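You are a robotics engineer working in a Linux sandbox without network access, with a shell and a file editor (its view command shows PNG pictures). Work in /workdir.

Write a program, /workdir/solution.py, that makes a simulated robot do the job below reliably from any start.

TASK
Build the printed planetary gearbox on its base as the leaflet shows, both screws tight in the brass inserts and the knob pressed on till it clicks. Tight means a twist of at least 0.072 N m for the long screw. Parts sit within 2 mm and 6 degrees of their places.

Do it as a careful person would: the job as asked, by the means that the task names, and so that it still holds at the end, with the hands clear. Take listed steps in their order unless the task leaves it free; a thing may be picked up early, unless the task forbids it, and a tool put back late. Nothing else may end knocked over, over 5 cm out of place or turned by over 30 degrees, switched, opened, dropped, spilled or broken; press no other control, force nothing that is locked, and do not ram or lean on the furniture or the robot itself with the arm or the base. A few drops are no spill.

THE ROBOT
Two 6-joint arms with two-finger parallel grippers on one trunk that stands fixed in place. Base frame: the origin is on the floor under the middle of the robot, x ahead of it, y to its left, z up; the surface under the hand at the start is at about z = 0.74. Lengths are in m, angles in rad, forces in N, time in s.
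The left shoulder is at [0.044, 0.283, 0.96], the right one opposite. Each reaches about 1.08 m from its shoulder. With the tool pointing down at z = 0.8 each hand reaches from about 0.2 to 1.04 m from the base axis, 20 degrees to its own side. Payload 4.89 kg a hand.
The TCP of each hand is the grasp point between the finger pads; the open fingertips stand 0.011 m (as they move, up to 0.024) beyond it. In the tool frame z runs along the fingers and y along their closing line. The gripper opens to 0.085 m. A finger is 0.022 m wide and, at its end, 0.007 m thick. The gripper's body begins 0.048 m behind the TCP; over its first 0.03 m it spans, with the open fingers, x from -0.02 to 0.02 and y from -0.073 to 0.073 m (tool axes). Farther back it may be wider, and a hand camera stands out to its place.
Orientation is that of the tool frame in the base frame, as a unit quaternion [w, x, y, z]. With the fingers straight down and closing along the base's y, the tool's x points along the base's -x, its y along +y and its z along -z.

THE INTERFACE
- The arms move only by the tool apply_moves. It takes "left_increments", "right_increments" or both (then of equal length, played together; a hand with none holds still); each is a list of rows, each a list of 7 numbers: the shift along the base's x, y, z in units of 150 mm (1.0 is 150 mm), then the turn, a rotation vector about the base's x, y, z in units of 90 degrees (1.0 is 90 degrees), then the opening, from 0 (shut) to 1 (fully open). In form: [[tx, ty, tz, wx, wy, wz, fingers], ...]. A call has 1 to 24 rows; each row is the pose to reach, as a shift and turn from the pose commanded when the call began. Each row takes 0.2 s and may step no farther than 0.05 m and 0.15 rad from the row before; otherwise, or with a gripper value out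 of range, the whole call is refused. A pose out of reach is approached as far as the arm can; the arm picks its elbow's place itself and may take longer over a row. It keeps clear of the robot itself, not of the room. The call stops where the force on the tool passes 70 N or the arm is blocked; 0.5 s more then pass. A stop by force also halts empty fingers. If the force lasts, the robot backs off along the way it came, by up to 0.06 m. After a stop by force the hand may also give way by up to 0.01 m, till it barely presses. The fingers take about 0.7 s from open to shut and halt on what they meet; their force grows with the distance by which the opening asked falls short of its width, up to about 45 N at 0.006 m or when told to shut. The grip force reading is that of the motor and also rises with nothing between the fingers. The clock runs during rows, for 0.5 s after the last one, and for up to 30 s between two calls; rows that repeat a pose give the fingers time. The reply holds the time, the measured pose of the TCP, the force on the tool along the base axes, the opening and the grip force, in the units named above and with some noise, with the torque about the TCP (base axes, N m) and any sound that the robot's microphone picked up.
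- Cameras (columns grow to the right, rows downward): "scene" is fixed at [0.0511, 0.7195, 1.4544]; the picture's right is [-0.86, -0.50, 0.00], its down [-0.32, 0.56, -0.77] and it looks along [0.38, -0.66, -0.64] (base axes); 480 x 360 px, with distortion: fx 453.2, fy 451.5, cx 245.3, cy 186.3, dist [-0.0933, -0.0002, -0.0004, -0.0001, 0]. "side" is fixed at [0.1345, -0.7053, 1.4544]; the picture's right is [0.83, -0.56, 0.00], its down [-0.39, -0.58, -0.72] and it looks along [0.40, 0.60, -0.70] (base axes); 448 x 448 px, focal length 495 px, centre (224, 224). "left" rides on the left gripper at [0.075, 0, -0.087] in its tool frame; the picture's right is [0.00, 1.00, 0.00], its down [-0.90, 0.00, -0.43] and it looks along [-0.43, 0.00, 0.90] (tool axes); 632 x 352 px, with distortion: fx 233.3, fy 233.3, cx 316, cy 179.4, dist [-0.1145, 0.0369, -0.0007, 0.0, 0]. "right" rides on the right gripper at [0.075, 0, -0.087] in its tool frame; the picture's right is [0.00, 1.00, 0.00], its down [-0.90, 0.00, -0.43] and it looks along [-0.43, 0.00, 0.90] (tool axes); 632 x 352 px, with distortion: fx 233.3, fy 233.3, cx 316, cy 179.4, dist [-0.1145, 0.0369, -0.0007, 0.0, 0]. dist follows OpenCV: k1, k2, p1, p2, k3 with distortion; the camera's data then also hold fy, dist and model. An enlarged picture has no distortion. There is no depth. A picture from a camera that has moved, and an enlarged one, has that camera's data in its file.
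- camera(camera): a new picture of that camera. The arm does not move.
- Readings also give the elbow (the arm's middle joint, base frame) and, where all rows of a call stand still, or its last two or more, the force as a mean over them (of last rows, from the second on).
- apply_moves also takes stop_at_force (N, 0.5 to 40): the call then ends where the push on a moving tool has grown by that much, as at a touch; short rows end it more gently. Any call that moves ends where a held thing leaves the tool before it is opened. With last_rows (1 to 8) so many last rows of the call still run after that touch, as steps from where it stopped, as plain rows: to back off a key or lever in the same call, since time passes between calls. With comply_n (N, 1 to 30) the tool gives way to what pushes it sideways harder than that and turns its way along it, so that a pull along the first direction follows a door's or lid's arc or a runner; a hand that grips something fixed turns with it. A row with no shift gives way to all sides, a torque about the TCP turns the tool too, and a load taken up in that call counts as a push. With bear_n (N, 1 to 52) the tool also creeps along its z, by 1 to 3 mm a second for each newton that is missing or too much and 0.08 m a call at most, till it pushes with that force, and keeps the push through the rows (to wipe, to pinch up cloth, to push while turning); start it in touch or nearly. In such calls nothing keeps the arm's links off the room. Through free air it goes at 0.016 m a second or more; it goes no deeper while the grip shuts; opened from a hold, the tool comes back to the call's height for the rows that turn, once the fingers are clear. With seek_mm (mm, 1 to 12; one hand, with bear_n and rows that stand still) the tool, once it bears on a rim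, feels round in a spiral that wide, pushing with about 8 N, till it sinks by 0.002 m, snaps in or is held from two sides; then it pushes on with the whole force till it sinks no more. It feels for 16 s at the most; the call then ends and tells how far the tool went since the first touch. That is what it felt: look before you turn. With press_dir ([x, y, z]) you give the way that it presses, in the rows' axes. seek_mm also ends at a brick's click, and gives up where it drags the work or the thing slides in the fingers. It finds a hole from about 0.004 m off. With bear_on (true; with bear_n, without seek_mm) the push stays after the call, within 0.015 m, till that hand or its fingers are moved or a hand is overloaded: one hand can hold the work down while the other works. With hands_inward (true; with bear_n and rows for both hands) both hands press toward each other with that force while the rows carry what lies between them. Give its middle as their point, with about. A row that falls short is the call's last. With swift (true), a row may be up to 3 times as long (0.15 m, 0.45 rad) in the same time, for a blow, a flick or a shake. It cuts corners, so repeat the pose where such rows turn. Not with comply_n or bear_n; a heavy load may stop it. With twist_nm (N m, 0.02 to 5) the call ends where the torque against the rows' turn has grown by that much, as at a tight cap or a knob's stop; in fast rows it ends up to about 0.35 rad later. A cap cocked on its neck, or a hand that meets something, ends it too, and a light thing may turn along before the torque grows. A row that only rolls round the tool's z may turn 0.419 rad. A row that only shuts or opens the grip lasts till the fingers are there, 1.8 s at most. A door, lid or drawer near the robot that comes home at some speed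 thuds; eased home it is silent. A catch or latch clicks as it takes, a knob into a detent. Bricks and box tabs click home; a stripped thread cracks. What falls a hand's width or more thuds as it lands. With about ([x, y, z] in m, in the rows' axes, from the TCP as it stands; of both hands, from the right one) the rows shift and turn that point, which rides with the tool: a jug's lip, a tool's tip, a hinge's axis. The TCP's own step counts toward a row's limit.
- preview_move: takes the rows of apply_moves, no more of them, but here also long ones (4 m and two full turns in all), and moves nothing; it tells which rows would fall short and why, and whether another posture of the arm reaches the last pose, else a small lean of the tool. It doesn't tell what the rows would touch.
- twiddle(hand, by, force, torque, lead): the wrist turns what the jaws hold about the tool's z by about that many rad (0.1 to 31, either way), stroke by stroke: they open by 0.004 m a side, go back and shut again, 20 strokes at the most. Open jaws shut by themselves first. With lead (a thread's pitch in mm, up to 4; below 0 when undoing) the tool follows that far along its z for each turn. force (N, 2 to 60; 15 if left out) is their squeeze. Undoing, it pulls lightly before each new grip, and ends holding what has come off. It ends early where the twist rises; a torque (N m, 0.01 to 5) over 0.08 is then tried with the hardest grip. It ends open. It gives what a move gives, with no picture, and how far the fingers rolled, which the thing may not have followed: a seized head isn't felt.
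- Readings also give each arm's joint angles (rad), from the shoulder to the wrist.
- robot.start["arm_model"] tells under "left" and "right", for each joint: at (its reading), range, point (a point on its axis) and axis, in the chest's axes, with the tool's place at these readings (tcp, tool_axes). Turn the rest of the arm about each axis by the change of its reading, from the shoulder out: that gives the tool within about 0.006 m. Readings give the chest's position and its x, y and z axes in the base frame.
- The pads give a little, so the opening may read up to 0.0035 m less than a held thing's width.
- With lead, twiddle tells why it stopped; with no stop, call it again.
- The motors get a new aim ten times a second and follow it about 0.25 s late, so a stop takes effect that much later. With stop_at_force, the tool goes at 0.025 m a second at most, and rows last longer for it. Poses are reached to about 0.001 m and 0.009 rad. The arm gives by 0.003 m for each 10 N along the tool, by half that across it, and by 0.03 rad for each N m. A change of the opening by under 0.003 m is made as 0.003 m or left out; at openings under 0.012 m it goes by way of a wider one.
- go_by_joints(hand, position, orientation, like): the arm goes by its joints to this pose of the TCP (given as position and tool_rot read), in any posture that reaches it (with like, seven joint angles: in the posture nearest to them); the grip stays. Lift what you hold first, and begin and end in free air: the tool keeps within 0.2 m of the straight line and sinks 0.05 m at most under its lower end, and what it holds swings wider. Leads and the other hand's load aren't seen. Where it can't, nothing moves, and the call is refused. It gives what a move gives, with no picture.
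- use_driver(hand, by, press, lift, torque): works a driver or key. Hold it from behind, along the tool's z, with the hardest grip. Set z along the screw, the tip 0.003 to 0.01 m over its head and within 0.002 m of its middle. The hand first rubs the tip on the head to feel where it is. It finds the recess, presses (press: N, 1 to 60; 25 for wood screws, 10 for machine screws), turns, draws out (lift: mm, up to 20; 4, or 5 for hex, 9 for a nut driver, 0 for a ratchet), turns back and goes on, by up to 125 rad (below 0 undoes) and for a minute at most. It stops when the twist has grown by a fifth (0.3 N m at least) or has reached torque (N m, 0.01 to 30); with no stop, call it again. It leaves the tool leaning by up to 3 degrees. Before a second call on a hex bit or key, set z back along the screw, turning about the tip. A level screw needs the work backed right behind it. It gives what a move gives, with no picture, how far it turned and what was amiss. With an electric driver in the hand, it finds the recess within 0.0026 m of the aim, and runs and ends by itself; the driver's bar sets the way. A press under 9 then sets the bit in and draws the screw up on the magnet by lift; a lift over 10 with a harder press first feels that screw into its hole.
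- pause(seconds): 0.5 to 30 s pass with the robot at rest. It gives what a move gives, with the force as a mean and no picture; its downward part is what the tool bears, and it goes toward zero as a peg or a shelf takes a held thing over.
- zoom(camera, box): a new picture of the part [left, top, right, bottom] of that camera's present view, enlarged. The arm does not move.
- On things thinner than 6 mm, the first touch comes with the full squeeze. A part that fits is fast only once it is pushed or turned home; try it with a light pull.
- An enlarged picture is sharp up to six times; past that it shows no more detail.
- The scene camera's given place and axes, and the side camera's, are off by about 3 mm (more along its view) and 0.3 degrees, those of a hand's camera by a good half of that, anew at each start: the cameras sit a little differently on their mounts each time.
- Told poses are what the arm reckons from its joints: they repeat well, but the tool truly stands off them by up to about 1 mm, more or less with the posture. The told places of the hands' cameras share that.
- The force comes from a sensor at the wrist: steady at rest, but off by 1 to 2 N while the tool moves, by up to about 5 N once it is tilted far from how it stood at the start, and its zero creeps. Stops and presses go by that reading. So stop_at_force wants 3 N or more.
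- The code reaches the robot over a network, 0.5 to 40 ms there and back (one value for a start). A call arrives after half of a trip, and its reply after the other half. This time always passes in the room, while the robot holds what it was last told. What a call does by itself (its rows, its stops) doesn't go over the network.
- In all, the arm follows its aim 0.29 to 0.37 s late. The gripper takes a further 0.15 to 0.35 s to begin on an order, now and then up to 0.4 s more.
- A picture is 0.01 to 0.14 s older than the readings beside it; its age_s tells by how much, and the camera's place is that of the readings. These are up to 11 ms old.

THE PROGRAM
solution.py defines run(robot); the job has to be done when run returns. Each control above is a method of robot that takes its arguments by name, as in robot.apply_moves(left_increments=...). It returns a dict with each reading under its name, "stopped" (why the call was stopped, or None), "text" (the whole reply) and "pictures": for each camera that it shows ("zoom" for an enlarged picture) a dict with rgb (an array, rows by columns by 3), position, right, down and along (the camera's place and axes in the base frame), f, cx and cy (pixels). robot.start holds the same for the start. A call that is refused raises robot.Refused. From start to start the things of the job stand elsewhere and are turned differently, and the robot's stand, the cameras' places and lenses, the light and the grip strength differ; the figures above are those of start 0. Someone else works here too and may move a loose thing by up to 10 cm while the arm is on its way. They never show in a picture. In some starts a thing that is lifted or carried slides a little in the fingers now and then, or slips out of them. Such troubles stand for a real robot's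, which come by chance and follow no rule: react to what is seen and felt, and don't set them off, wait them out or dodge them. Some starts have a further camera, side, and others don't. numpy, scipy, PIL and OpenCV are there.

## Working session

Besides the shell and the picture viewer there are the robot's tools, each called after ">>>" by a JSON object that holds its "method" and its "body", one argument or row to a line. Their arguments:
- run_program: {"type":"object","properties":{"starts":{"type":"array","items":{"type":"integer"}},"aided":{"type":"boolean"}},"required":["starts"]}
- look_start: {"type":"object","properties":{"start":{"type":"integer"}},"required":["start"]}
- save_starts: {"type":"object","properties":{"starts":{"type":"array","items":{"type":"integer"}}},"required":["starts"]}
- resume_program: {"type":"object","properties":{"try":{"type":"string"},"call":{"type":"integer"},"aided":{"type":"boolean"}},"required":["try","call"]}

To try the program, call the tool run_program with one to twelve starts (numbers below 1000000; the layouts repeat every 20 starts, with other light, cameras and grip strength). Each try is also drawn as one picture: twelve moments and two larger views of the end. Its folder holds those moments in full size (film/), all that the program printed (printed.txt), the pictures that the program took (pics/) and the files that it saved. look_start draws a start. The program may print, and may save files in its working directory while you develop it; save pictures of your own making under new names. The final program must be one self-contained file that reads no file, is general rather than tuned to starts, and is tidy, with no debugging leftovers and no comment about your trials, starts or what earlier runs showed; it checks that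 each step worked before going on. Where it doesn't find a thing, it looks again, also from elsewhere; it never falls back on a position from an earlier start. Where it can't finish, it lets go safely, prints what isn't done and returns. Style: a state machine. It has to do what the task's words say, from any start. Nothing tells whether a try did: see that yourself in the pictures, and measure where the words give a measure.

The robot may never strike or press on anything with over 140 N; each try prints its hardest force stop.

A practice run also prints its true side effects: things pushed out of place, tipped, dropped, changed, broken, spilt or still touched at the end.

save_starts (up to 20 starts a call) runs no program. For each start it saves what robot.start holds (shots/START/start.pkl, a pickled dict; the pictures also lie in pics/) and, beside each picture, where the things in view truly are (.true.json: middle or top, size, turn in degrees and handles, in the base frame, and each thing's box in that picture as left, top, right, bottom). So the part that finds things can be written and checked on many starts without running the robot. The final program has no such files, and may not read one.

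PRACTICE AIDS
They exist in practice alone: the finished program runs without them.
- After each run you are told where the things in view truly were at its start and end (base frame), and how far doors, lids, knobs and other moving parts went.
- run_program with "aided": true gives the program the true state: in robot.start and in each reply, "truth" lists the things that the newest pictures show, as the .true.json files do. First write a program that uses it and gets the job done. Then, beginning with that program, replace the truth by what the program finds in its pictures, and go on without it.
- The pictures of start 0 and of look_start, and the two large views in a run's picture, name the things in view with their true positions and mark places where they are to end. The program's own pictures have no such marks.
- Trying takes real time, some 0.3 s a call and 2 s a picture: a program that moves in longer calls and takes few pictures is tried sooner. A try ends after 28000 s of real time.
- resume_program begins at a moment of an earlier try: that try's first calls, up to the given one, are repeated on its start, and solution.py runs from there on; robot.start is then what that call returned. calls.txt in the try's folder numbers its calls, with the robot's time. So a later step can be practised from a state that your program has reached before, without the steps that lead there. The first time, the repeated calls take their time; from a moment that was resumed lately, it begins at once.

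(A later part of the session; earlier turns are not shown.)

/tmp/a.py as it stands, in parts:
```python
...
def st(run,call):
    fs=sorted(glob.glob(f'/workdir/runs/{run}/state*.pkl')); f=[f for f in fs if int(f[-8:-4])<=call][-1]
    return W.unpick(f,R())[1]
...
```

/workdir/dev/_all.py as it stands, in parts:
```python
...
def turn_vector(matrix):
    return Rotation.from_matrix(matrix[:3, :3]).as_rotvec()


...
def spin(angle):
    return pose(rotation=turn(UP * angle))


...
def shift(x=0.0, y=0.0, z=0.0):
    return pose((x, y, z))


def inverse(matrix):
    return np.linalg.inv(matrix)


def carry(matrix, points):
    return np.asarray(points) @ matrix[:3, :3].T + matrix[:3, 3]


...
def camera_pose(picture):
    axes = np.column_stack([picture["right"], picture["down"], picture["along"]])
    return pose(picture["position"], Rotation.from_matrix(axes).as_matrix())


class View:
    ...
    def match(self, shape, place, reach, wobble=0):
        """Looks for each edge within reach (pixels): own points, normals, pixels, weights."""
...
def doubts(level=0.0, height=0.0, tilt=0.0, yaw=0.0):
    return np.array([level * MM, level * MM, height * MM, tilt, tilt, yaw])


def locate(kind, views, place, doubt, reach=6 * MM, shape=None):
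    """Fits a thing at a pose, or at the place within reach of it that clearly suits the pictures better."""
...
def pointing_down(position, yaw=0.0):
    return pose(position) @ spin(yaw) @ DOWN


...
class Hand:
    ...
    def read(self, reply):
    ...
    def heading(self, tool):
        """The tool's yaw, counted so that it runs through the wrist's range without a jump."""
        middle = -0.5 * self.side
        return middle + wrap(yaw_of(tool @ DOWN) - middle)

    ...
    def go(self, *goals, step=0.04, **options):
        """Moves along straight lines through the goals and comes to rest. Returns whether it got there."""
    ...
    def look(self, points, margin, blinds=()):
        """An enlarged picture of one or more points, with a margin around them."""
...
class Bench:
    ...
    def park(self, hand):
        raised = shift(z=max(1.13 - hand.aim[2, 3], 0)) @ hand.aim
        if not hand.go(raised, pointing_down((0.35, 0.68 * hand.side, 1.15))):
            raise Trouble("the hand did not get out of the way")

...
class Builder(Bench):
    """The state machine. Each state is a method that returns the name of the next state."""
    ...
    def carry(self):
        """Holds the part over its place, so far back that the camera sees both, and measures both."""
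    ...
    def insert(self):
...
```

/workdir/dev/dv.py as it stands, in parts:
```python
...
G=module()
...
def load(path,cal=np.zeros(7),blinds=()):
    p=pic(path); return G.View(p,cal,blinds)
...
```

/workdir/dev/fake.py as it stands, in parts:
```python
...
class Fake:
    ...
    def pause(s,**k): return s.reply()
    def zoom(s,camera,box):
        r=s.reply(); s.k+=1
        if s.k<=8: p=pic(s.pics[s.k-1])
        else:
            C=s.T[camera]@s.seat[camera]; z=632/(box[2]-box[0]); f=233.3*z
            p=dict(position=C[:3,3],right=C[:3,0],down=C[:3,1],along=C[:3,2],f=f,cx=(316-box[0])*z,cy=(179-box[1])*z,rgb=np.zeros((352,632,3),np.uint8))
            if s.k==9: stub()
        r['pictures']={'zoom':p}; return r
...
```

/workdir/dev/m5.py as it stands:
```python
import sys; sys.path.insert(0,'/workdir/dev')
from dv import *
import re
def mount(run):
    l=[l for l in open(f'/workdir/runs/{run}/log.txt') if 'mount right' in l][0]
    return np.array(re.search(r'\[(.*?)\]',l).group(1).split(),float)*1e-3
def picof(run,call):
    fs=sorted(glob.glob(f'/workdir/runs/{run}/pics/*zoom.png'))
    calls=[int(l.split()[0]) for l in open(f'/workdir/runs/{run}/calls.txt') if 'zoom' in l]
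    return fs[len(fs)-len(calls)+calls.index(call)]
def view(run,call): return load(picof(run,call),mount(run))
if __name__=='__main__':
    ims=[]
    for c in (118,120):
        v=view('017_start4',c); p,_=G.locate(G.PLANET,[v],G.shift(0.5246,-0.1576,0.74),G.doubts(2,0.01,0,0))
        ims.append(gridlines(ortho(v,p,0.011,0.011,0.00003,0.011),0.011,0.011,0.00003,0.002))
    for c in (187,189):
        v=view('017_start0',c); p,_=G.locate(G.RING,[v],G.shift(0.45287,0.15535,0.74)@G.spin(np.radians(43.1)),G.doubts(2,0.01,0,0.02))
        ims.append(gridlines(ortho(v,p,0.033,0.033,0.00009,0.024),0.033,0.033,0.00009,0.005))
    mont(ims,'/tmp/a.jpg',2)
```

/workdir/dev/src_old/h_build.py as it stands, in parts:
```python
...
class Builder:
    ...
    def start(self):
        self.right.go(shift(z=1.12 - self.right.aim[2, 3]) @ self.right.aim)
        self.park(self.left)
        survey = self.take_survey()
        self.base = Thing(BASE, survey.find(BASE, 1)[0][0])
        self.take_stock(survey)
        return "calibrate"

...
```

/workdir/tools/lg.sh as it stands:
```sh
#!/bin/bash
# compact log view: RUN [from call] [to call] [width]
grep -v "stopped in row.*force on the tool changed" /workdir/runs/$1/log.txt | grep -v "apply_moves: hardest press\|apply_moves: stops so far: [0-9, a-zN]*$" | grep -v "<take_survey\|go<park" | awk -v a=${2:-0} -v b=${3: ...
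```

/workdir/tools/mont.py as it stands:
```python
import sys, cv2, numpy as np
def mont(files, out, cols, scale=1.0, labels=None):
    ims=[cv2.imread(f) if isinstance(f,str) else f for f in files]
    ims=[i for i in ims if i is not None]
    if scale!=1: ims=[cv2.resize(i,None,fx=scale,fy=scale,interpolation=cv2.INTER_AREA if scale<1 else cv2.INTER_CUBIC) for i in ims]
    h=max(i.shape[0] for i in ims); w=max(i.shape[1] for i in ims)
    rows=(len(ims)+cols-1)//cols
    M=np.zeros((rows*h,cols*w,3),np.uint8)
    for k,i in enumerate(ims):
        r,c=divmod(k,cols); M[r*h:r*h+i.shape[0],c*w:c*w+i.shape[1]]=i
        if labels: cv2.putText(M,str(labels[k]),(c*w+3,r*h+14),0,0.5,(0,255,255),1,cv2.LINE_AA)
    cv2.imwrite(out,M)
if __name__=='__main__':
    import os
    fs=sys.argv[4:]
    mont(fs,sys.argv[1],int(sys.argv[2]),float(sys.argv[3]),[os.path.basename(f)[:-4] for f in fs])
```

```bash
cd /workdir; cat > dev/exp24.py <<'EOF'
import sys,time; sys.path.insert(0,'/workdir/dev')
from dv import *
def main(robot):
    B=G.Builder(robot); h=B.left
    B.park(B.right)
    rng=np.random.default_rng(1)
    for k in range(10):
        goal=G.pointing_down((0.42+rng.uniform(-.05,.05),0.06+rng.uniform(-.05,.05),1.0+rng.uniform(0,0.02)),rng.uniform(-0.5,2.1))
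        h.go(goal,step=0.025); T0=h.tool.copy(); o=[]
        for j in range(3):
            r=robot.zoom(camera='left',box=[200,100,400,211])
            if k==0 and j==0: print(r.keys()); print(r['left_tool_rot'],r['left_position'])
            C=G.camera_pose(r['pictures']['zoom'])
            if 'left_position' in r: h.read(r)
            o.append('tool %s rot %s cam %s'%(np.round((h.tool-T0)[:3,3]*1e3,1),np.round(G.turn_vector(h.tool@G.inverse(T0))*1e3,0),np.round((G.inverse(h.tool)@C)[:3,3]*1e3,1)))
            if j: robot.pause(seconds=0.5)
        print(k,np.round((T0-goal)[:3,3]*1e3,1),np.round(G.turn_vector(T0@G.inverse(goal))*1e3,0)); print('\n'.join('    '+x for x in o))
EOF
cat > solution.py <<'EOF'
import sys; sys.path.insert(0,'/workdir/dev')
import exp24
def run(robot): exp24.main(robot)
EOF
```

```text
(no output)
```

>>> {"method": "run_program", "body": {
  "starts": [74]
}}

```text
start 74: the program crashed; ended at 8 s after 3 calls; force stops 0; side effects: none; picture: runs/024_start74/film.png
truly, at the start (base frame, m): gearbox base middle [0.402, 0.06, 0.755], turned 15.0 degrees; planet gear middle [0.514, 0.405, 0.746], turned -20.0 degrees; planet gear middle [0.631, 0.108, 0.746], turned 126.0 degrees; planet gear middle [0.664, 0.15, 0.746], turned -112.0 degrees; planet gear middle [0.53, 0.038, 0.746], turned 128.0 degrees; planet gear middle [0.322, 0.307, 0.746], turned -112.0 degrees; planet gear middle [0.551, 0.128, 0.746], turned 109.0 degrees; ball bearing middle [0.402, 0.157, 0.756], turned -90.0 degrees; ball bearing middle [0.458, 0.157, 0.756], turned -90.0 degrees; output carrier middle [0.406, -0.061, 0.757], turned 167.0 degrees; middle carrier middle [0.618, 0.027, 0.756], turned 124.0 degrees; sun gear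 middle [0.331, -0.161, 0.761], turned -106.0 degrees; dowel pin middle [0.471, -0.138, 0.785], turned -89.0 degrees; dowel pin middle [0.471, -0.173, 0.785], turned -89.0 degrees; ring gear middle [0.645, 0.3, 0.752], turned 137.0 degrees; ring gear middle [0.547, 0.266, 0.752], turned -80.0 degrees
truly, at the end (base frame, m): gearbox base middle [0.402, 0.06, 0.755], turned 15.0 degrees; planet gear middle [0.514, 0.405, 0.746], turned -20.0 degrees; planet gear middle [0.631, 0.108, 0.746], turned 126.0 degrees; planet gear middle [0.664, 0.15, 0.746], turned -112.0 degrees; planet gear middle [0.53, 0.038, 0.746], turned 128.0 degrees; planet gear middle [0.322, 0.307, 0.746], turned -112.0 degrees; planet gear middle [0.551, 0.128, 0.746], turned 109.0 degrees; ball bearing middle [0.402, 0.157, 0.756], turned -90.0 degrees; ball bearing middle [0.458, 0.157, 0.756], turned -90.0 degrees; output carrier middle [0.406, -0.061, 0.757], turned 167.0 degrees; middle carrier middle [0.618, 0.027, 0.756], turned 124.0 degrees; sun gear middle [0.331, -0.161, 0.761], turned -106.0 degrees; dowel pin middle [0.471, -0.138, 0.785], turned -89.0 degrees; dowel pin middle [0.471, -0.173, 0.785], turned -89.0 degrees; ring gear middle [0.645, 0.3, 0.752], turned 137.0 degrees; ring gear middle [0.547, 0.266, 0.752], turned -80.0 degrees
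dict_keys(['stopped', 'text', '3.05 times; it has an f, cx and cy of its own', 'pictures'])
Traceback (most recent call last):
  File "solution.py", line 3, in run
    def run(robot): exp24.main(robot)
                    ~~~~~~~~~~^^^^^^^
  File "/workdir/dev/exp24.py", line 12, in main
    if k==0 and j==0: print(r.keys()); print(r['left_tool_rot'],r['left_position'])
                                             ~^^^^^^^^^^^^^^^^^
KeyError: 'left_tool_rot'
```

```bash
cd /workdir; cat > dev/exp24.py <<'EOF'
import sys,time; sys.path.insert(0,'/workdir/dev')
from dv import *
def main(robot):
    B=G.Builder(robot); h=B.left
    print(robot.start['left_tool_rot'],robot.start['left_position'],h.seat[:3,3])
    B.park(B.right)
    rng=np.random.default_rng(1)
    for k in range(10):
        goal=G.pointing_down((0.42+rng.uniform(-.05,.05),0.06+rng.uniform(-.05,.05),1.0+rng.uniform(0,0.02)),rng.uniform(-0.5,2.1))
        h.go(goal,step=0.025); T0=h.tool.copy(); o=[]
        for j in range(3):
            r=robot.zoom(camera='left',box=[200,100,400,211])
            C=G.camera_pose(r['pictures']['zoom'])
            o.append('tool %s rot %s cam %s %s'%(np.round((h.tool-T0)[:3,3]*1e3,1),np.round(G.turn_vector(h.tool@G.inverse(T0))*1e3,0),np.round((G.inverse(h.tool)@C-h.seat)[:3,3]*1e3,1),np.round(G.turn_vector(G.inverse(h.tool)@C@G.inverse(h.seat))*1e3,0)))
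            if j<2: h.read(robot.pause(seconds=0.5))
        print(k,np.round((T0-goal)[:3,3]*1e3,1),np.round(G.turn_vector(T0@G.inverse(goal))*1e3,0)); print('\n'.join('    '+x for x in o))
EOF
```

```text
(no output)
```

>>> {"method": "run_program", "body": {
  "starts": [74]
}}

```text
start 74: the program ran to its end; ended at 57 s after 61 calls; force stops 0; side effects: none; picture: runs/025_start74/film.png
truly, at the start (base frame, m): gearbox base middle [0.402, 0.06, 0.755], turned 15.0 degrees; planet gear middle [0.514, 0.405, 0.746], turned -20.0 degrees; planet gear middle [0.631, 0.108, 0.746], turned 126.0 degrees; planet gear middle [0.664, 0.15, 0.746], turned -112.0 degrees; planet gear middle [0.53, 0.038, 0.746], turned 128.0 degrees; planet gear middle [0.322, 0.307, 0.746], turned -112.0 degrees; planet gear middle [0.551, 0.128, 0.746], turned 109.0 degrees; ball bearing middle [0.402, 0.157, 0.756], turned -90.0 degrees; ball bearing middle [0.458, 0.157, 0.756], turned -90.0 degrees; output carrier middle [0.406, -0.061, 0.757], turned 167.0 degrees; middle carrier middle [0.618, 0.027, 0.756], turned 124.0 degrees; sun gear middle [0.331, -0.161, 0.761], turned -106.0 degrees; dowel pin middle [0.471, -0.138, 0.785], turned -89.0 degrees; dowel pin middle [0.471, -0.173, 0.785], turned -89.0 degrees; ring gear middle [0.645, 0.3, 0.752], turned 137.0 degrees; ring gear middle [0.547, 0.266, 0.752], turned -80.0 degrees
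truly, at the end (base frame, m): gearbox base middle [0.402, 0.06, 0.755], turned 15.0 degrees; planet gear middle [0.514, 0.405, 0.746], turned -20.0 degrees; planet gear middle [0.631, 0.108, 0.746], turned 126.0 degrees; planet gear middle [0.664, 0.15, 0.746], turned -112.0 degrees; planet gear middle [0.53, 0.038, 0.746], turned 128.0 degrees; planet gear middle [0.322, 0.307, 0.746], turned -112.0 degrees; planet gear middle [0.551, 0.128, 0.746], turned 109.0 degrees; ball bearing middle [0.402, 0.157, 0.756], turned -90.0 degrees; ball bearing middle [0.458, 0.157, 0.756], turned -90.0 degrees; output carrier middle [0.406, -0.061, 0.757], turned 167.0 degrees; middle carrier middle [0.618, 0.027, 0.756], turned 124.0 degrees; sun gear middle [0.331, -0.161, 0.761], turned -106.0 degrees; dowel pin middle [0.471, -0.138, 0.785], turned -89.0 degrees; dowel pin middle [0.471, -0.173, 0.785], turned -89.0 degrees; ring gear middle [0.645, 0.3, 0.752], turned 137.0 degrees; ring gear middle [0.547, 0.266, 0.752], turned -80.0 degrees
rot [ 0.  0. -0.] cam [-0.7 -0.4  0.2] [-1. -1. -0.]
    tool [0.  0.1 0. ] rot [ 0.  0. -0.] cam [-0.7 -0.4  0.3] [-1. -1.  0.]
    tool [0.  0.1 0. ] rot [ 0.  0. -0.] cam [-0.7 -0.4  0.2] [-1. -1.  0.]
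1 [-0.2  0.2  0.4] [-1. -4.  2.]
    tool [0. 0. 0.] rot [-0. -0.  0.] cam [-0.2  0.2 -0. ] [-1. -0. -1.]
    tool [0.  0.1 0. ] rot [-0.  0.  2.] cam [-0.2  0.2 -0. ] [-1. -0.  1.]
    tool [0. 0. 0.] rot [-0.  0.  2.] cam [-0.2  0.3 -0. ] [-1. -0.  1.]
2 [-0.3  0.3  0.2] [ 4. -0.  1.]
    tool [0. 0. 0.] rot [ 0. -0. -0.] cam [-0.3 -0.2  0.1] [-1.  0. -0.]
    tool [0.  0.  0.1] rot [ 0. -0. -0.] cam [-0.2 -0.2  0.2] [-1.  0.  0.]
    tool [0.  0.  0.1] rot [ 0. -0. -0.] cam [-0.2 -0.2  0.2] [-1.  0.  0.]
3 [-0.3 -0.   0.1] [-1.  2. -0.]
    tool [0. 0. 0.] rot [-0.  0. -0.] cam [-0.5  0.3 -0.1] [ 0. -1. -0.]
    tool [ 0.1 -0.1  0. ] rot [-0.  0. -0.] cam [-0.5  0.3 -0.1] [ 0. -1. -0.]
    tool [ 0.  -0.1  0. ] rot [-0.  0. -0.] cam [-0.6  0.2 -0.1] [ 0. -1. -0.]
4 [-0.2  0.2  0.2] [ 6. -1.  0.]
    tool [0. 0. 0.] rot [ 0. -0.  0.] cam [ 0.  -0.1  0. ] [ 0.  0. -0.]
    tool [0.  0.1 0. ] rot [-0. -0.  2.] cam [0. 0. 0.] [0. 0. 1.]
    tool [0.  0.1 0. ] rot [-0. -0.  2.] cam [ 0.1 -0.   0. ] [0. 0. 1.]
5 [0.3 0.2 0.3] [-1.  5.  1.]
    tool [0. 0. 0.] rot [-0.  0. -0.] cam [-0.6 -0.3  0.1] [-0. -2.  0.]
    tool [0.  0.  0.1] rot [ 2. -1. -3.] cam [-0.8 -0.6  0. ] [-2. -1. -2.]
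    tool [0.  0.  0.1] rot [ 2. -1. -3.] cam [-0.8 -0.6  0.1] [-2. -1. -2.]
6 [ 0.2  0.2 -0. ] [ 0. -2. -1.]
    tool [0. 0. 0.] rot [ 0. -0.  0.] cam [0.1 0.2 0. ] [-1.  1.  0.]
    tool [-0.1 -0.1  0. ] rot [ 0. -0.  0.] cam [-0.   0.1  0.1] [-1.  1. -0.]
    tool [-0.1 -0.1  0. ] rot [ 0. -0.  0.] cam [-0.   0.1  0.1] [-1.  1. -0.]
7 [-0.4  0.4 -0.1] [-2.  2.  2.]
    tool [0. 0. 0.] rot [0. 0. 0.] cam [-0.1 -0.4 -0.1] [ 1. -1. -1.]
    tool [0. 0. 0.] rot [0. 0. 0.] cam [-0.1 -0.4 -0.1] [ 0. -0. -1.]
    tool [0. 0. 0.] rot [0. 0. 0.] cam [-0.1 -0.4 -0.1] [ 0. -0. -1.]
8 [-0.5  0.1  0.1] [-0.  3.  2.]
    tool [0. 0. 0.] rot [ 0. -0.  0.] cam [-0.9 -0.3 -0. ] [-2. -1.  1.]
    tool [0.1 0.  0. ] rot [ 0. -0.  0.] cam [-1.  -0.2 -0. ] [-1. -1.  2.]
    tool [0. 0. 0.] rot [ 0. -0.  0.] cam [-0.9 -0.3 -0. ] [-1. -1.  2.]
9 [-0.1 -0.4  0.2] [-2.  0. -2.]
    tool [0. 0. 0.] rot [-0. -0.  0.] cam [ 0.1 -0.1 -0.2] [-0.  1.  1.]
    tool [0.1 0.  0. ] rot [-0. -0.  0.] cam [ 0.1 -0.1 -0.2] [-0.  1.  1.]
    tool [0.1 0.  0. ] rot [-0. -0.  0.] cam [ 0.1 -0.1 -0.2] [-0.  1.  1.]
```

```bash
cd /workdir; cat > dev/exp24.py <<'EOF'
import sys,time; sys.path.insert(0,'/workdir/dev')
from dv import *
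def main(robot):
    B=G.Builder(robot); h=B.left; h.mount=np.array([-1.5278,-2.1484,-2.5936,-1.8256,0.015,0.4225,1.4056])*1e-3
    B.park(B.right)
    base=G.shift(0.4014,0.060,0.74)@G.spin(np.radians(15.4))
    g0=G.pointing_down((0.405,0.045,0.85),1.52); log=open('log.txt','w')
    h.go(G.shift(z=0.1)@g0)
    steps=[(0,0,0)]*1+[(0.25*k,0,0) for k in range(1,8)]+[(0,0.25*k,0) for k in range(8)]+[(0,0,-4*k) for k in range(8)]+[(0,0.25*k,0) for k in range(7,-1,-1)]
    for s in steps:
        goal=G.shift(*np.multiply(s,1e-3))@g0
        h.go(goal); r=robot.pause(seconds=0.5); h.read(r)
        v=h.look(G.carry(base,[0,0,0.03]),0.045)
        f=G.locate(G.BASE,[v],base,G.doubts(3,1,0,0.02))
        cam=v.told@G.inverse(h.seat)
        print('aim %5.2f %5.2f %6.2f | read-aim %5.2f %5.2f %5.2f | cam-aim %5.2f %5.2f %5.2f | base %5.2f %5.2f %5.2f %.2f'%(*s,*(h.tool-goal)[:3,3]*1e3,*(cam-goal)[:3,3]*1e3,*(f.place-base)[:3,3]*1e3,f.share),np.round(np.degrees(r['left_joint angles']),2)[[0,1,3,4]],file=log,flush=True)
EOF
```

```text
(no output)
```

>>> {"method": "run_program", "body": {
  "starts": [74]
}}

```text
start 74: the program ran to its end; ended at 85 s after 98 calls; force stops 0; side effects: none; picture: runs/026_start74/film.png
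truly, at the start (base frame, m): gearbox base middle [0.402, 0.06, 0.755], turned 15.0 degrees; planet gear middle [0.514, 0.405, 0.746], turned -20.0 degrees; planet gear middle [0.631, 0.108, 0.746], turned 126.0 degrees; planet gear middle [0.664, 0.15, 0.746], turned -112.0 degrees; planet gear middle [0.53, 0.038, 0.746], turned 128.0 degrees; planet gear middle [0.322, 0.307, 0.746], turned -112.0 degrees; planet gear middle [0.551, 0.128, 0.746], turned 109.0 degrees; ball bearing middle [0.402, 0.157, 0.756], turned -90.0 degrees; ball bearing middle [0.458, 0.157, 0.756], turned -90.0 degrees; output carrier middle [0.406, -0.061, 0.757], turned 167.0 degrees; middle carrier middle [0.618, 0.027, 0.756], turned 124.0 degrees; sun gear middle [0.331, -0.161, 0.761], turned -106.0 degrees; dowel pin middle [0.471, -0.138, 0.785], turned -89.0 degrees; dowel pin middle [0.471, -0.173, 0.785], turned -89.0 degrees; ring gear middle [0.645, 0.3, 0.752], turned 137.0 degrees; ring gear middle [0.547, 0.266, 0.752], turned -80.0 degrees
truly, at the end (base frame, m): gearbox base middle [0.402, 0.06, 0.755], turned 15.0 degrees; planet gear middle [0.514, 0.405, 0.746], turned -20.0 degrees; planet gear middle [0.631, 0.108, 0.746], turned 126.0 degrees; planet gear middle [0.664, 0.15, 0.746], turned -112.0 degrees; planet gear middle [0.53, 0.038, 0.746], turned 128.0 degrees; planet gear middle [0.322, 0.307, 0.746], turned -112.0 degrees; planet gear middle [0.551, 0.128, 0.746], turned 109.0 degrees; ball bearing middle [0.402, 0.157, 0.756], turned -90.0 degrees; ball bearing middle [0.458, 0.157, 0.756], turned -90.0 degrees; output carrier middle [0.406, -0.061, 0.757], turned 167.0 degrees; middle carrier middle [0.618, 0.027, 0.756], turned 124.0 degrees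; sun gear middle [0.331, -0.161, 0.761], turned -106.0 degrees; dowel pin middle [0.471, -0.138, 0.785], turned -89.0 degrees; dowel pin middle [0.471, -0.173, 0.785], turned -89.0 degrees; ring gear middle [0.645, 0.3, 0.752], turned 137.0 degrees; ring gear middle [0.547, 0.266, 0.752], turned -80.0 degrees
```

```bash
cd /workdir; cat runs/026_start74/log.txt
```

```text
aim  0.00  0.00   0.00 | read-aim -0.40  0.00 -0.20 | cam-aim -0.42  0.63 -0.06 | base -0.00 -0.07  0.17 0.94 [ 32.2   15.58 119.52 135.1 ]
aim  0.25  0.00   0.00 | read-aim  0.15  0.60 -0.20 | cam-aim  0.30  0.93 -0.06 | base  0.05 -0.19  0.18 0.93 [ 32.09  15.58 119.4  135.1 ]
aim  0.50  0.00   0.00 | read-aim -0.10  0.60 -0.20 | cam-aim  0.05  0.93 -0.06 | base  0.06 -0.17  0.16 0.94 [ 32.09  15.58 119.4  135.1 ]
aim  0.75  0.00   0.00 | read-aim -0.35  0.60 -0.20 | cam-aim -0.20  1.04 -0.05 | base  0.05 -0.10  0.19 0.96 [ 32.09  15.58 119.4  135.1 ]
aim  1.00  0.00   0.00 | read-aim -0.60  0.60 -0.20 | cam-aim -0.45  1.03 -0.06 | base  0.04 -0.11  0.19 0.94 [ 32.09  15.58 119.4  135.1 ]
aim  1.25  0.00   0.00 | read-aim -0.85  0.60 -0.20 | cam-aim -0.70  0.93 -0.06 | base  0.05 -0.18  0.18 0.95 [ 32.09  15.58 119.4  135.1 ]
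aim  1.50  0.00   0.00 | read-aim  0.20  0.00  0.10 | cam-aim  0.37  0.53 -0.05 | base  0.03 -0.11  0.13 0.96 [ 32.03  15.81 119.18 134.99]
aim  1.75  0.00   0.00 | read-aim -0.05  0.00  0.10 | cam-aim  0.11  0.54 -0.05 | base  0.03 -0.11  0.14 0.94 [ 32.03  15.81 119.18 134.99]
aim  0.00  0.00   0.00 | read-aim -0.30 -0.10 -0.10 | cam-aim -0.26  0.52  0.13 | base -0.04 -0.17  0.34 0.94 [ 32.2   15.58 119.4  135.1 ]
aim  0.00  0.25   0.00 | read-aim -0.30 -0.35 -0.10 | cam-aim -0.25  0.27  0.13 | base -0.03 -0.18  0.32 0.95 [ 32.2   15.58 119.4  135.1 ]
aim  0.00  0.50   0.00 | read-aim -0.30 -0.60 -0.10 | cam-aim -0.25  0.02  0.13 | base -0.02 -0.18  0.31 0.96 [ 32.2   15.58 119.4  135.1 ]
aim  0.00  0.75   0.00 | read-aim  0.20  0.65  0.10 | cam-aim  0.36  1.19 -0.05 | base  0.11 -0.07  0.16 0.96 [ 32.03  15.53 119.52 135.1 ]
aim  0.00  1.00   0.00 | read-aim  0.20  0.40  0.10 | cam-aim  0.36  0.93 -0.06 | base  0.10 -0.06  0.13 0.95 [ 32.03  15.53 119.52 135.1 ]
aim  0.00  1.25   0.00 | read-aim  0.20  0.15  0.10 | cam-aim  0.36  0.68 -0.05 | base  0.11 -0.06  0.15 0.96 [ 32.03  15.53 119.52 135.1 ]
aim  0.00  1.50   0.00 | read-aim -0.30  0.90 -0.20 | cam-aim -0.15  1.42 -0.36 | base  0.02  0.00 -0.19 0.95 [ 31.91  15.41 119.69 135.1 ]
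aim  0.00  1.75   0.00 | read-aim -0.30  0.65 -0.20 | cam-aim -0.15  1.17 -0.36 | base  0.03  0.00 -0.18 0.95 [ 31.91  15.41 119.69 135.1 ]
aim  0.00  0.00   0.00 | read-aim -0.60  0.90  0.00 | cam-aim -0.55  1.43 -0.06 | base -0.05  0.01  0.04 0.94 [ 32.09  15.53 119.58 135.1 ]
aim  0.00  0.00  -4.00 | read-aim -0.80  0.70  0.00 | cam-aim -0.55  1.54  0.05 | base -0.04  0.11  0.16 0.91 [ 32.09  15.99 119.81 135.68]
aim  0.00  0.00  -8.00 | read-aim -0.60  0.80 -0.10 | cam-aim -0.66  1.13 -0.26 | base -0.20 -0.28  0.01 0.91 [ 32.09  16.39 119.98 136.42]
aim  0.00  0.00 -12.00 | read-aim -0.70  0.70 -0.20 | cam-aim -0.45  1.42 -0.07 | base  0.07  0.00  0.20 0.93 [ 32.09  16.9  120.21 137.11]
aim  0.00  0.00 -16.00 | read-aim -0.50  0.40 -0.10 | cam-aim -0.25  1.40 -0.08 | base  0.07  0.05  0.08 0.91 [ 32.09  17.3  120.32 137.68]
aim  0.00  0.00 -20.00 | read-aim -0.40  0.60 -0.10 | cam-aim -0.26  1.22 -0.07 | base  0.07 -0.14  0.08 0.92 [ 32.09  17.82 120.49 138.31]
aim  0.00  0.00 -24.00 | read-aim -0.40  0.80 -0.10 | cam-aim -0.35  1.33 -0.26 | base -0.06  0.03  0.23 0.91 [ 32.09  18.28 120.72 139.  ]
aim  0.00  0.00 -28.00 | read-aim -0.20  0.60  0.30 | cam-aim -0.15  1.12  0.63 | base  0.06 -0.12  0.37 0.91 [ 32.09  18.68 120.78 139.52]
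aim  0.00  1.75   0.00 | read-aim  0.00  1.05 -0.30 | cam-aim  0.08  1.77 -0.36 | base -0.02  0.01 -0.03 0.94 [ 31.91  15.41 119.69 135.22]
aim  0.00  1.50   0.00 | read-aim  0.50  0.30 -0.20 | cam-aim  0.73  1.13 -0.16 | base  0.12  0.03  0.13 0.95 [ 31.91  15.53 119.58 135.1 ]
aim  0.00  1.25   0.00 | read-aim  0.50  0.55 -0.20 | cam-aim  0.73  1.39 -0.15 | base  0.13  0.05  0.13 0.96 [ 31.91  15.53 119.58 135.1 ]
aim  0.00  1.00   0.00 | read-aim -0.50  0.60 -0.10 | cam-aim -0.28  1.42 -0.27 | base  0.05  0.27  0.01 0.95 [ 32.03  15.53 119.58 135.1 ]
aim  0.00  0.75   0.00 | read-aim -0.50  0.85 -0.10 | cam-aim -0.28  1.67 -0.27 | base  0.04  0.26  0.01 0.95 [ 32.03  15.53 119.58 135.1 ]
aim  0.00  0.50   0.00 | read-aim  0.10  0.20  0.00 | cam-aim  0.05  0.83 -0.15 | base -0.05  0.10  0.12 0.95 [ 32.09  15.58 119.52 135.1 ]
aim  0.00  0.25   0.00 | read-aim  0.10  0.35 -0.10 | cam-aim  0.05  1.08 -0.25 | base -0.05  0.07  0.04 0.95 [ 32.09  15.58 119.52 135.1 ]
aim  0.00  0.00   0.00 | read-aim  0.10  0.70 -0.10 | cam-aim  0.05  1.33 -0.25 | base -0.07  0.10  0.04 0.95 [ 32.09  15.58 119.52 135.1 ]
```

```bash
cd /workdir; cat > /tmp/b.py <<'EOF'
import sys; sys.path.insert(0,'/workdir/dev'); sys.path.insert(0,'/tmp')
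from a import *
from m5 import picof
import re
for n in (72,70):
  run='023_start%d'%n
  L=open(f'runs/{run}/log.txt').read(); rows={'left':[],'right':[]}
  for m in re.finditer(r'== (insert|carry|choose) \[(.*?)\] call (\d+)',L):
    call=int(m.group(3))
    try: p=json.load(open(picof(run,call)[:-4]+'.json'))
    except ValueError: continue
    B=st(run,call); h=B.hand
    C=G.camera_pose(p); S=G.inverse(h.tool)@C
    rows[h.name].append((np.degrees(h.heading(h.tool)),*h.tool[:3,3]*1e3,*S[:3,3]*1e3,*G.turn_vector(S@G.inverse(h.seat))*1e3))
  for k,r in rows.items():
    if len(r)<12: continue
    print(n,k,getattr(B,k).seat[:3,3]*1e3); r=np.array(sorted(r))
    for x in r[::2]: print('  yaw %5.0f  pos %4.0f %4.0f %4.0f  seat %6.2f %5.2f %6.2f  rot %4.1f %4.1f %4.1f'%tuple(x))
EOF
python3 /tmp/b.py; python3 -c "
import pickle
for n in range(4):
  s=pickle.load(open('/workdir/shots/%d/start.pkl'%n,'rb')); print(s['left_position'],s['left_tool_rot'],s['pictures']['left']['position'],s['right_position'],s['pictures']['right']['position'])"
```

```text
72 right [ 74.8003   0.0504 -86.3   ]
  yaw   -52  pos  536 -123  913  seat  74.84  0.68 -86.73  rot  2.0  1.5  1.8
  yaw   -52  pos  574 -173  911  seat  74.87  0.54 -86.27  rot  1.9  0.5  0.3
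  yaw   -46  pos  548 -140  928  seat  74.57  0.28 -86.78  rot -0.9  0.8  1.5
  yaw   -29  pos  561 -146  885  seat  74.61  0.39 -86.66  rot -0.2  0.4  1.0
  yaw   -21  pos  560 -147  864  seat  74.80  0.49 -86.65  rot  1.5  0.0  2.0
  yaw    -7  pos  594 -151  901  seat  74.31 -0.10 -86.54  rot -0.7  1.2  1.2
  yaw    -7  pos  594 -150  900  seat  74.47  0.39 -86.80  rot -0.5  0.8  1.4
  yaw    -7  pos  555 -147  858  seat  74.69  0.03 -86.69  rot  0.3  1.6  0.6
  yaw     4  pos  554 -147  878  seat  74.51 -0.34 -86.75  rot -1.1  1.4  0.4
  yaw     6  pos  491 -254  810  seat  74.53 -0.03 -86.25  rot -0.4 -0.8  0.3
  yaw    13  pos  603  180  808  seat  74.34  0.17 -86.71  rot -1.1  1.6  1.7
  yaw    14  pos  570 -143  903  seat  74.49 -0.14 -86.73  rot -0.7  1.1  0.3
  yaw    15  pos  277 -284  815  seat  74.38  0.03 -86.67  rot  0.5  1.3  1.9
  yaw    15  pos  409 -320  905  seat  74.49  0.12 -86.60  rot  0.4 -0.0  0.2
  yaw    16  pos  529 -167  886  seat  74.61 -0.16 -86.67  rot  0.5 -0.5  2.2
  yaw    16  pos  555 -147  856  seat  74.62 -0.25 -86.53  rot  0.3 -0.4  1.3
  yaw    16  pos  554 -148  912  seat  74.79 -0.45 -86.55  rot -0.5 -0.3  0.6
  yaw    16  pos  579 -127  886  seat  74.56 -0.22 -86.67  rot -0.8  0.6  0.7
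  yaw    17  pos  267 -148  808  seat  74.52 -0.19 -86.45  rot -0.9  1.0  0.7
  yaw    19  pos  357 -108  808  seat  74.65 -0.48 -86.47  rot -0.9  0.8  0.8
  yaw    21  pos  531  -13  807  seat  74.36 -0.11 -86.83  rot  0.2  0.2  1.6
  yaw    22  pos  282  -34  808  seat  74.55 -0.14 -86.55  rot -1.7  0.7 -0.1
  yaw    30  pos  410 -285  898  seat  74.67 -0.23 -86.44  rot -1.2 -0.1  2.3
  yaw    31  pos  586 -130  886  seat  74.36 -0.38 -86.81  rot -1.0  1.9  0.3
  yaw    43  pos  495   83  807  seat  74.57 -0.63 -86.73  rot -1.0  0.1  1.3
  yaw    46  pos  568 -138  878  seat  74.73 -0.23 -86.74  rot -1.0 -0.5  1.3
  yaw    61  pos  560 -144  886  seat  74.55 -0.44 -86.37  rot -0.9 -1.3  1.3
  yaw    83  pos  558 -142  864  seat  74.99 -0.49 -86.71  rot -0.2 -0.0  0.3
  yaw    94  pos  604 -417 1051  seat  75.13 -0.55 -86.72  rot  0.5 -0.7  1.1
70 left [ 74.5997  -0.2492 -87.5   ]
  yaw  -134  pos  444   32  869  seat  75.29  0.78 -87.37  rot  0.7 -3.6  1.0
  yaw   -74  pos  441    5  869  seat  74.61  0.37 -87.40  rot  0.4 -2.5  1.7
  yaw   -45  pos  443    7  890  seat  74.28 -0.19 -87.43  rot  2.6 -0.9  1.9
  yaw   -42  pos  414   40  911  seat  74.57  0.30 -87.23  rot  2.7 -1.9  0.0
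  yaw   -34  pos  454    7  915  seat  74.36  0.11 -87.03  rot  1.2 -1.4  1.0
  yaw   -34  pos  513  235  807  seat  74.67  0.05 -87.52  rot  1.3 -1.1  1.5
  yaw   -31  pos  357 -203  897  seat  74.40 -0.06 -87.50  rot  0.5 -2.3  2.2
  yaw   -29  pos  263   14  808  seat  74.45 -0.06 -87.33  rot  1.1 -1.1  2.2
  yaw   -22  pos  435   20  906  seat  74.53 -0.22 -87.38  rot  0.2 -1.8  0.5
  yaw   -21  pos  435   21  856  seat  74.55 -0.32 -87.21  rot  1.2 -0.9  1.7
  yaw   -20  pos  457   43  886  seat  74.51 -0.20 -87.61  rot -0.2 -1.2  1.8
  yaw   -20  pos  471   38  890  seat  75.00  0.10 -87.46  rot  2.0 -2.7  1.3
  yaw   -20  pos  426   -8  891  seat  74.64  0.26 -87.78  rot  1.6 -1.2  1.6
  yaw   -17  pos  385  -95  825  seat  74.39 -0.40 -87.23  rot -0.1 -0.7  0.8
  yaw   -16  pos  358 -167  898  seat  74.40 -0.30 -87.49  rot  0.1  0.0 -0.0
  yaw   -15  pos  302  108  819  seat  74.46 -0.19 -87.50  rot  0.1 -0.8  0.6
  yaw   -10  pos  517  123  807  seat  74.66 -0.25 -87.36  rot -0.7 -1.9  0.2
  yaw     2  pos  472   22  894  seat  74.72 -0.00 -87.71  rot  0.7 -1.0  1.1
  yaw     2  pos  436   20  858  seat  74.59 -0.38 -87.45  rot  0.9 -0.9  1.0
  yaw     3  pos  436   20  883  seat  74.54 -0.45 -87.31  rot -0.2  0.0  0.9
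  yaw     3  pos  475   21  901  seat  74.66  0.16 -87.37  rot  1.1 -2.4  2.1
  yaw     6  pos  258  308  811  seat  74.43 -0.46 -87.57  rot  1.3  0.9 -0.8
  yaw    18  pos  420   22  869  seat  74.57 -0.62 -87.34  rot -0.7 -0.6  0.8
  yaw    42  pos  314  246  814  seat  74.83 -0.89 -87.33  rot -0.6  0.4 -0.2
  yaw    61  pos  420   20  890  seat  75.15 -0.40 -87.46  rot -1.0  0.1  1.8
70 right [ 75.4  -0.4 -86.6]
  yaw   -46  pos  432   24  928  seat  74.88 -0.54 -86.54  rot  0.4 -1.6  0.2
  yaw   -35  pos  474  -11  954  seat  75.14 -0.48 -86.65  rot  1.5 -0.8 -0.2
  yaw    14  pos  354 -274  904  seat  75.45 -0.21 -86.37  rot -0.8 -1.1  1.0
  yaw    17  pos  461   24  921  seat  75.39 -0.64 -86.38  rot -0.6  0.3 -0.5
  yaw    17  pos  438   17  939  seat  75.43 -0.36 -86.38  rot -0.2  1.2 -1.1
  yaw    33  pos  436   20  879  seat  75.43 -0.51 -86.66  rot -2.7 -0.6 -0.7
  yaw    45  pos  441   33  889  seat  75.74 -0.18 -86.38  rot -1.2 -0.1 -1.4
  yaw    76  pos  509 -336 1018  seat  75.71  0.04 -86.59  rot -2.3  0.1 -1.2
[0.5673, 0.2255, 1.0473] [0.001, 0.001, 1.0, 0.0] [0.4918 0.2254 1.1343] [0.7044, -0.3314, 1.0265] [ 0.6288 -0.3313  1.1132]
[0.6902, 0.1955, 0.9956] [0.0, 0.0, 1.0, 0.0] [0.6153 0.1951 1.0835] [0.5785, -0.3572, 1.0821] [ 0.5032 -0.3568  1.1687]
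[0.6362, 0.1855, 1.0437] [-0.001, 0.0, 1.0, 0.0] [0.5612 0.186  1.131 ] [0.5414, -0.4007, 1.0519] [ 0.4664 -0.4006  1.1387]
[0.69, 0.3524, 1.0175] [0.0, 0.001, 1.0, 0.0] [0.6152 0.3523 1.1049] [0.652, -0.1455, 0.9984] [ 0.5767 -0.1457  1.085 ]
```

```bash
cd /workdir; cat > /tmp/b.py <<'EOF'
import re,glob,collections,pickle,numpy as np
D=collections.defaultdict(list)
for f in sorted(glob.glob('runs/023*/log.txt')):
    L=open(f).read()
    for blk in L.split('\n== ')[1:]:
        m=re.match(r'insert \[(.*?)\]',blk)
        if m: D[m.group(1)[:22]].append(str(blk.count('wiggle<'))+('b'*blk.count('bear<'))+('X' if 'does not go' in blk else ''))
for k,v in D.items(): print('%-24s'%k,' '.join(v))
S=[]
for n in range(20):
  s=pickle.load(open('/workdir/shots/%d/start.pkl'%n,'rb'))
  for h in ('left','right'): p=s['pictures'][h]; S.append(np.r_[np.subtract(p['position'],s[h+'_position'])*1e3,p['along'],p['right']])
S=np.array(S); np.set_printoptions(precision=4,suppress=True); print(S.mean(0),S.std(0),S.min(0),S.max(0),sep='\n')
EOF
python3 /tmp/b.py; tools/lg.sh 023_start79 201 216 135
```

```text
the bearing in the bas   0b 0b 0 0b 0b 0b 0 0 0 0
the output carrier       0 0 0 0 0 0 0 0 0 0
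planet 1 of stage 1      0 0 0 0 0 0 0 0 0 0
planet 2 of stage 1      0 0 0 0 0 0 0 0 0 0
planet 3 of stage 1      0 0 0 0 4X 4X 4X 0 0 0 0 0 0
dowel 1                  0 0 0 0 0 0 0 0 0
dowel 2                  0 0 0 0 0 0 0 0 0
the lower ring           0 0 0 0 0 0 0 1 0
the middle carrier       1 0 0 0 0 0 0 1 0
planet 1 of stage 2      0 0 0 0 0 0 0 0 0
planet 2 of stage 2      0 0 0 0 0 0 0 0 0
planet 3 of stage 2      0 0 0 0 0 0 0 0 0
the upper ring           4X 0 4X 4X 4X 0 4X 0 0 0 4X 1 0 0 0
the sun gear             0 0 0 1 0 1 0 0 0
the cover                0 0 0 0 0 0 0 0 0
the bearing in the cov   0b 0b 0b 0b 0b 0 0b 0 0b
screw 1                  0 3 0 0 0 0 0 0 0
screw 2                  0 0 0 0 0 0 0 0 0
the screws tightened a   0 0 2 0 0 4X 4X 0 4X 0
the knob                 0 0 0 0 0 0 0
[-75.0875   0.0875  87.045    0.4304  -0.0005  -0.9026   0.0004   1.
  -0.0003]
[0.314  0.325  0.3667 0.0011 0.0009 0.0005 0.0011 0.     0.0009]
[-75.6     -0.6     86.3      0.4283  -0.0025  -0.9036  -0.0018   1.
  -0.0024]
[-74.2      0.6     87.9      0.4329   0.0014  -0.9014   0.0035   1.
   0.0012]
 check #201 [448.00 37.25 749.83] yaw -104.0 tilt 0.1 share 0.70 moved -0.06 0.00 -0.17
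== choose [the lower ring] call 201 t=375
 plan left [589.03 134.09 767.48] yaw -6.8 tilt 0.0 part [589.03 134.09 740.00] yaw 83.2 tilt 0.0
== pick [the lower ring] call 201 t=375
 measure_part #205 [588.35 134.41 740.19] yaw 83.3 tilt 0.1 share 0.99 moved -0.69 0.32 0.19
 go<pick #206 l [589.00 134.80 787.80] yaw -7.1 tilt 0.3 err 0.6 0.4 0.1 F 0.0 -0.4 0.1 w 69.9 
 settle<pick #207 l [588.30 134.70 788.00] yaw -7.1 tilt 0.3 err 0.5 0.5 0.4 F -0.1 -0.1 0.2 w 69.9 
 go<pick #208 l [588.20 134.60 767.30] yaw -7.1 tilt 0.3 err 0.4 0.4 -0.4 F -0.1 0.0 0.1 w 69.9 
 set_fingers<pick #209 l [588.30 134.60 767.40] yaw -7.1 tilt 0.3 err 0.5 0.4 -0.3 F -0.1 -0.0 0.2 w 0.0 
the lower ring: the fingers did not close on it
== recover [the lower ring] call 209 t=388
 set_fingers<back_off #210 l [588.30 134.60 767.40] yaw -7.1 tilt 0.3 err 0.5 0.4 -0.3 F -0.1 -0.0 0.2 w 70.8 
 go<back_off #211 l [588.20 134.30 807.60] yaw -7.1 tilt 0.3 err 0.4 0.1 -0.1 F -0.4 -0.4 -0.2 w 70.8 
== choose [the lower ring] call 211 t=392
== search [the lower ring] call 211 t=392
```

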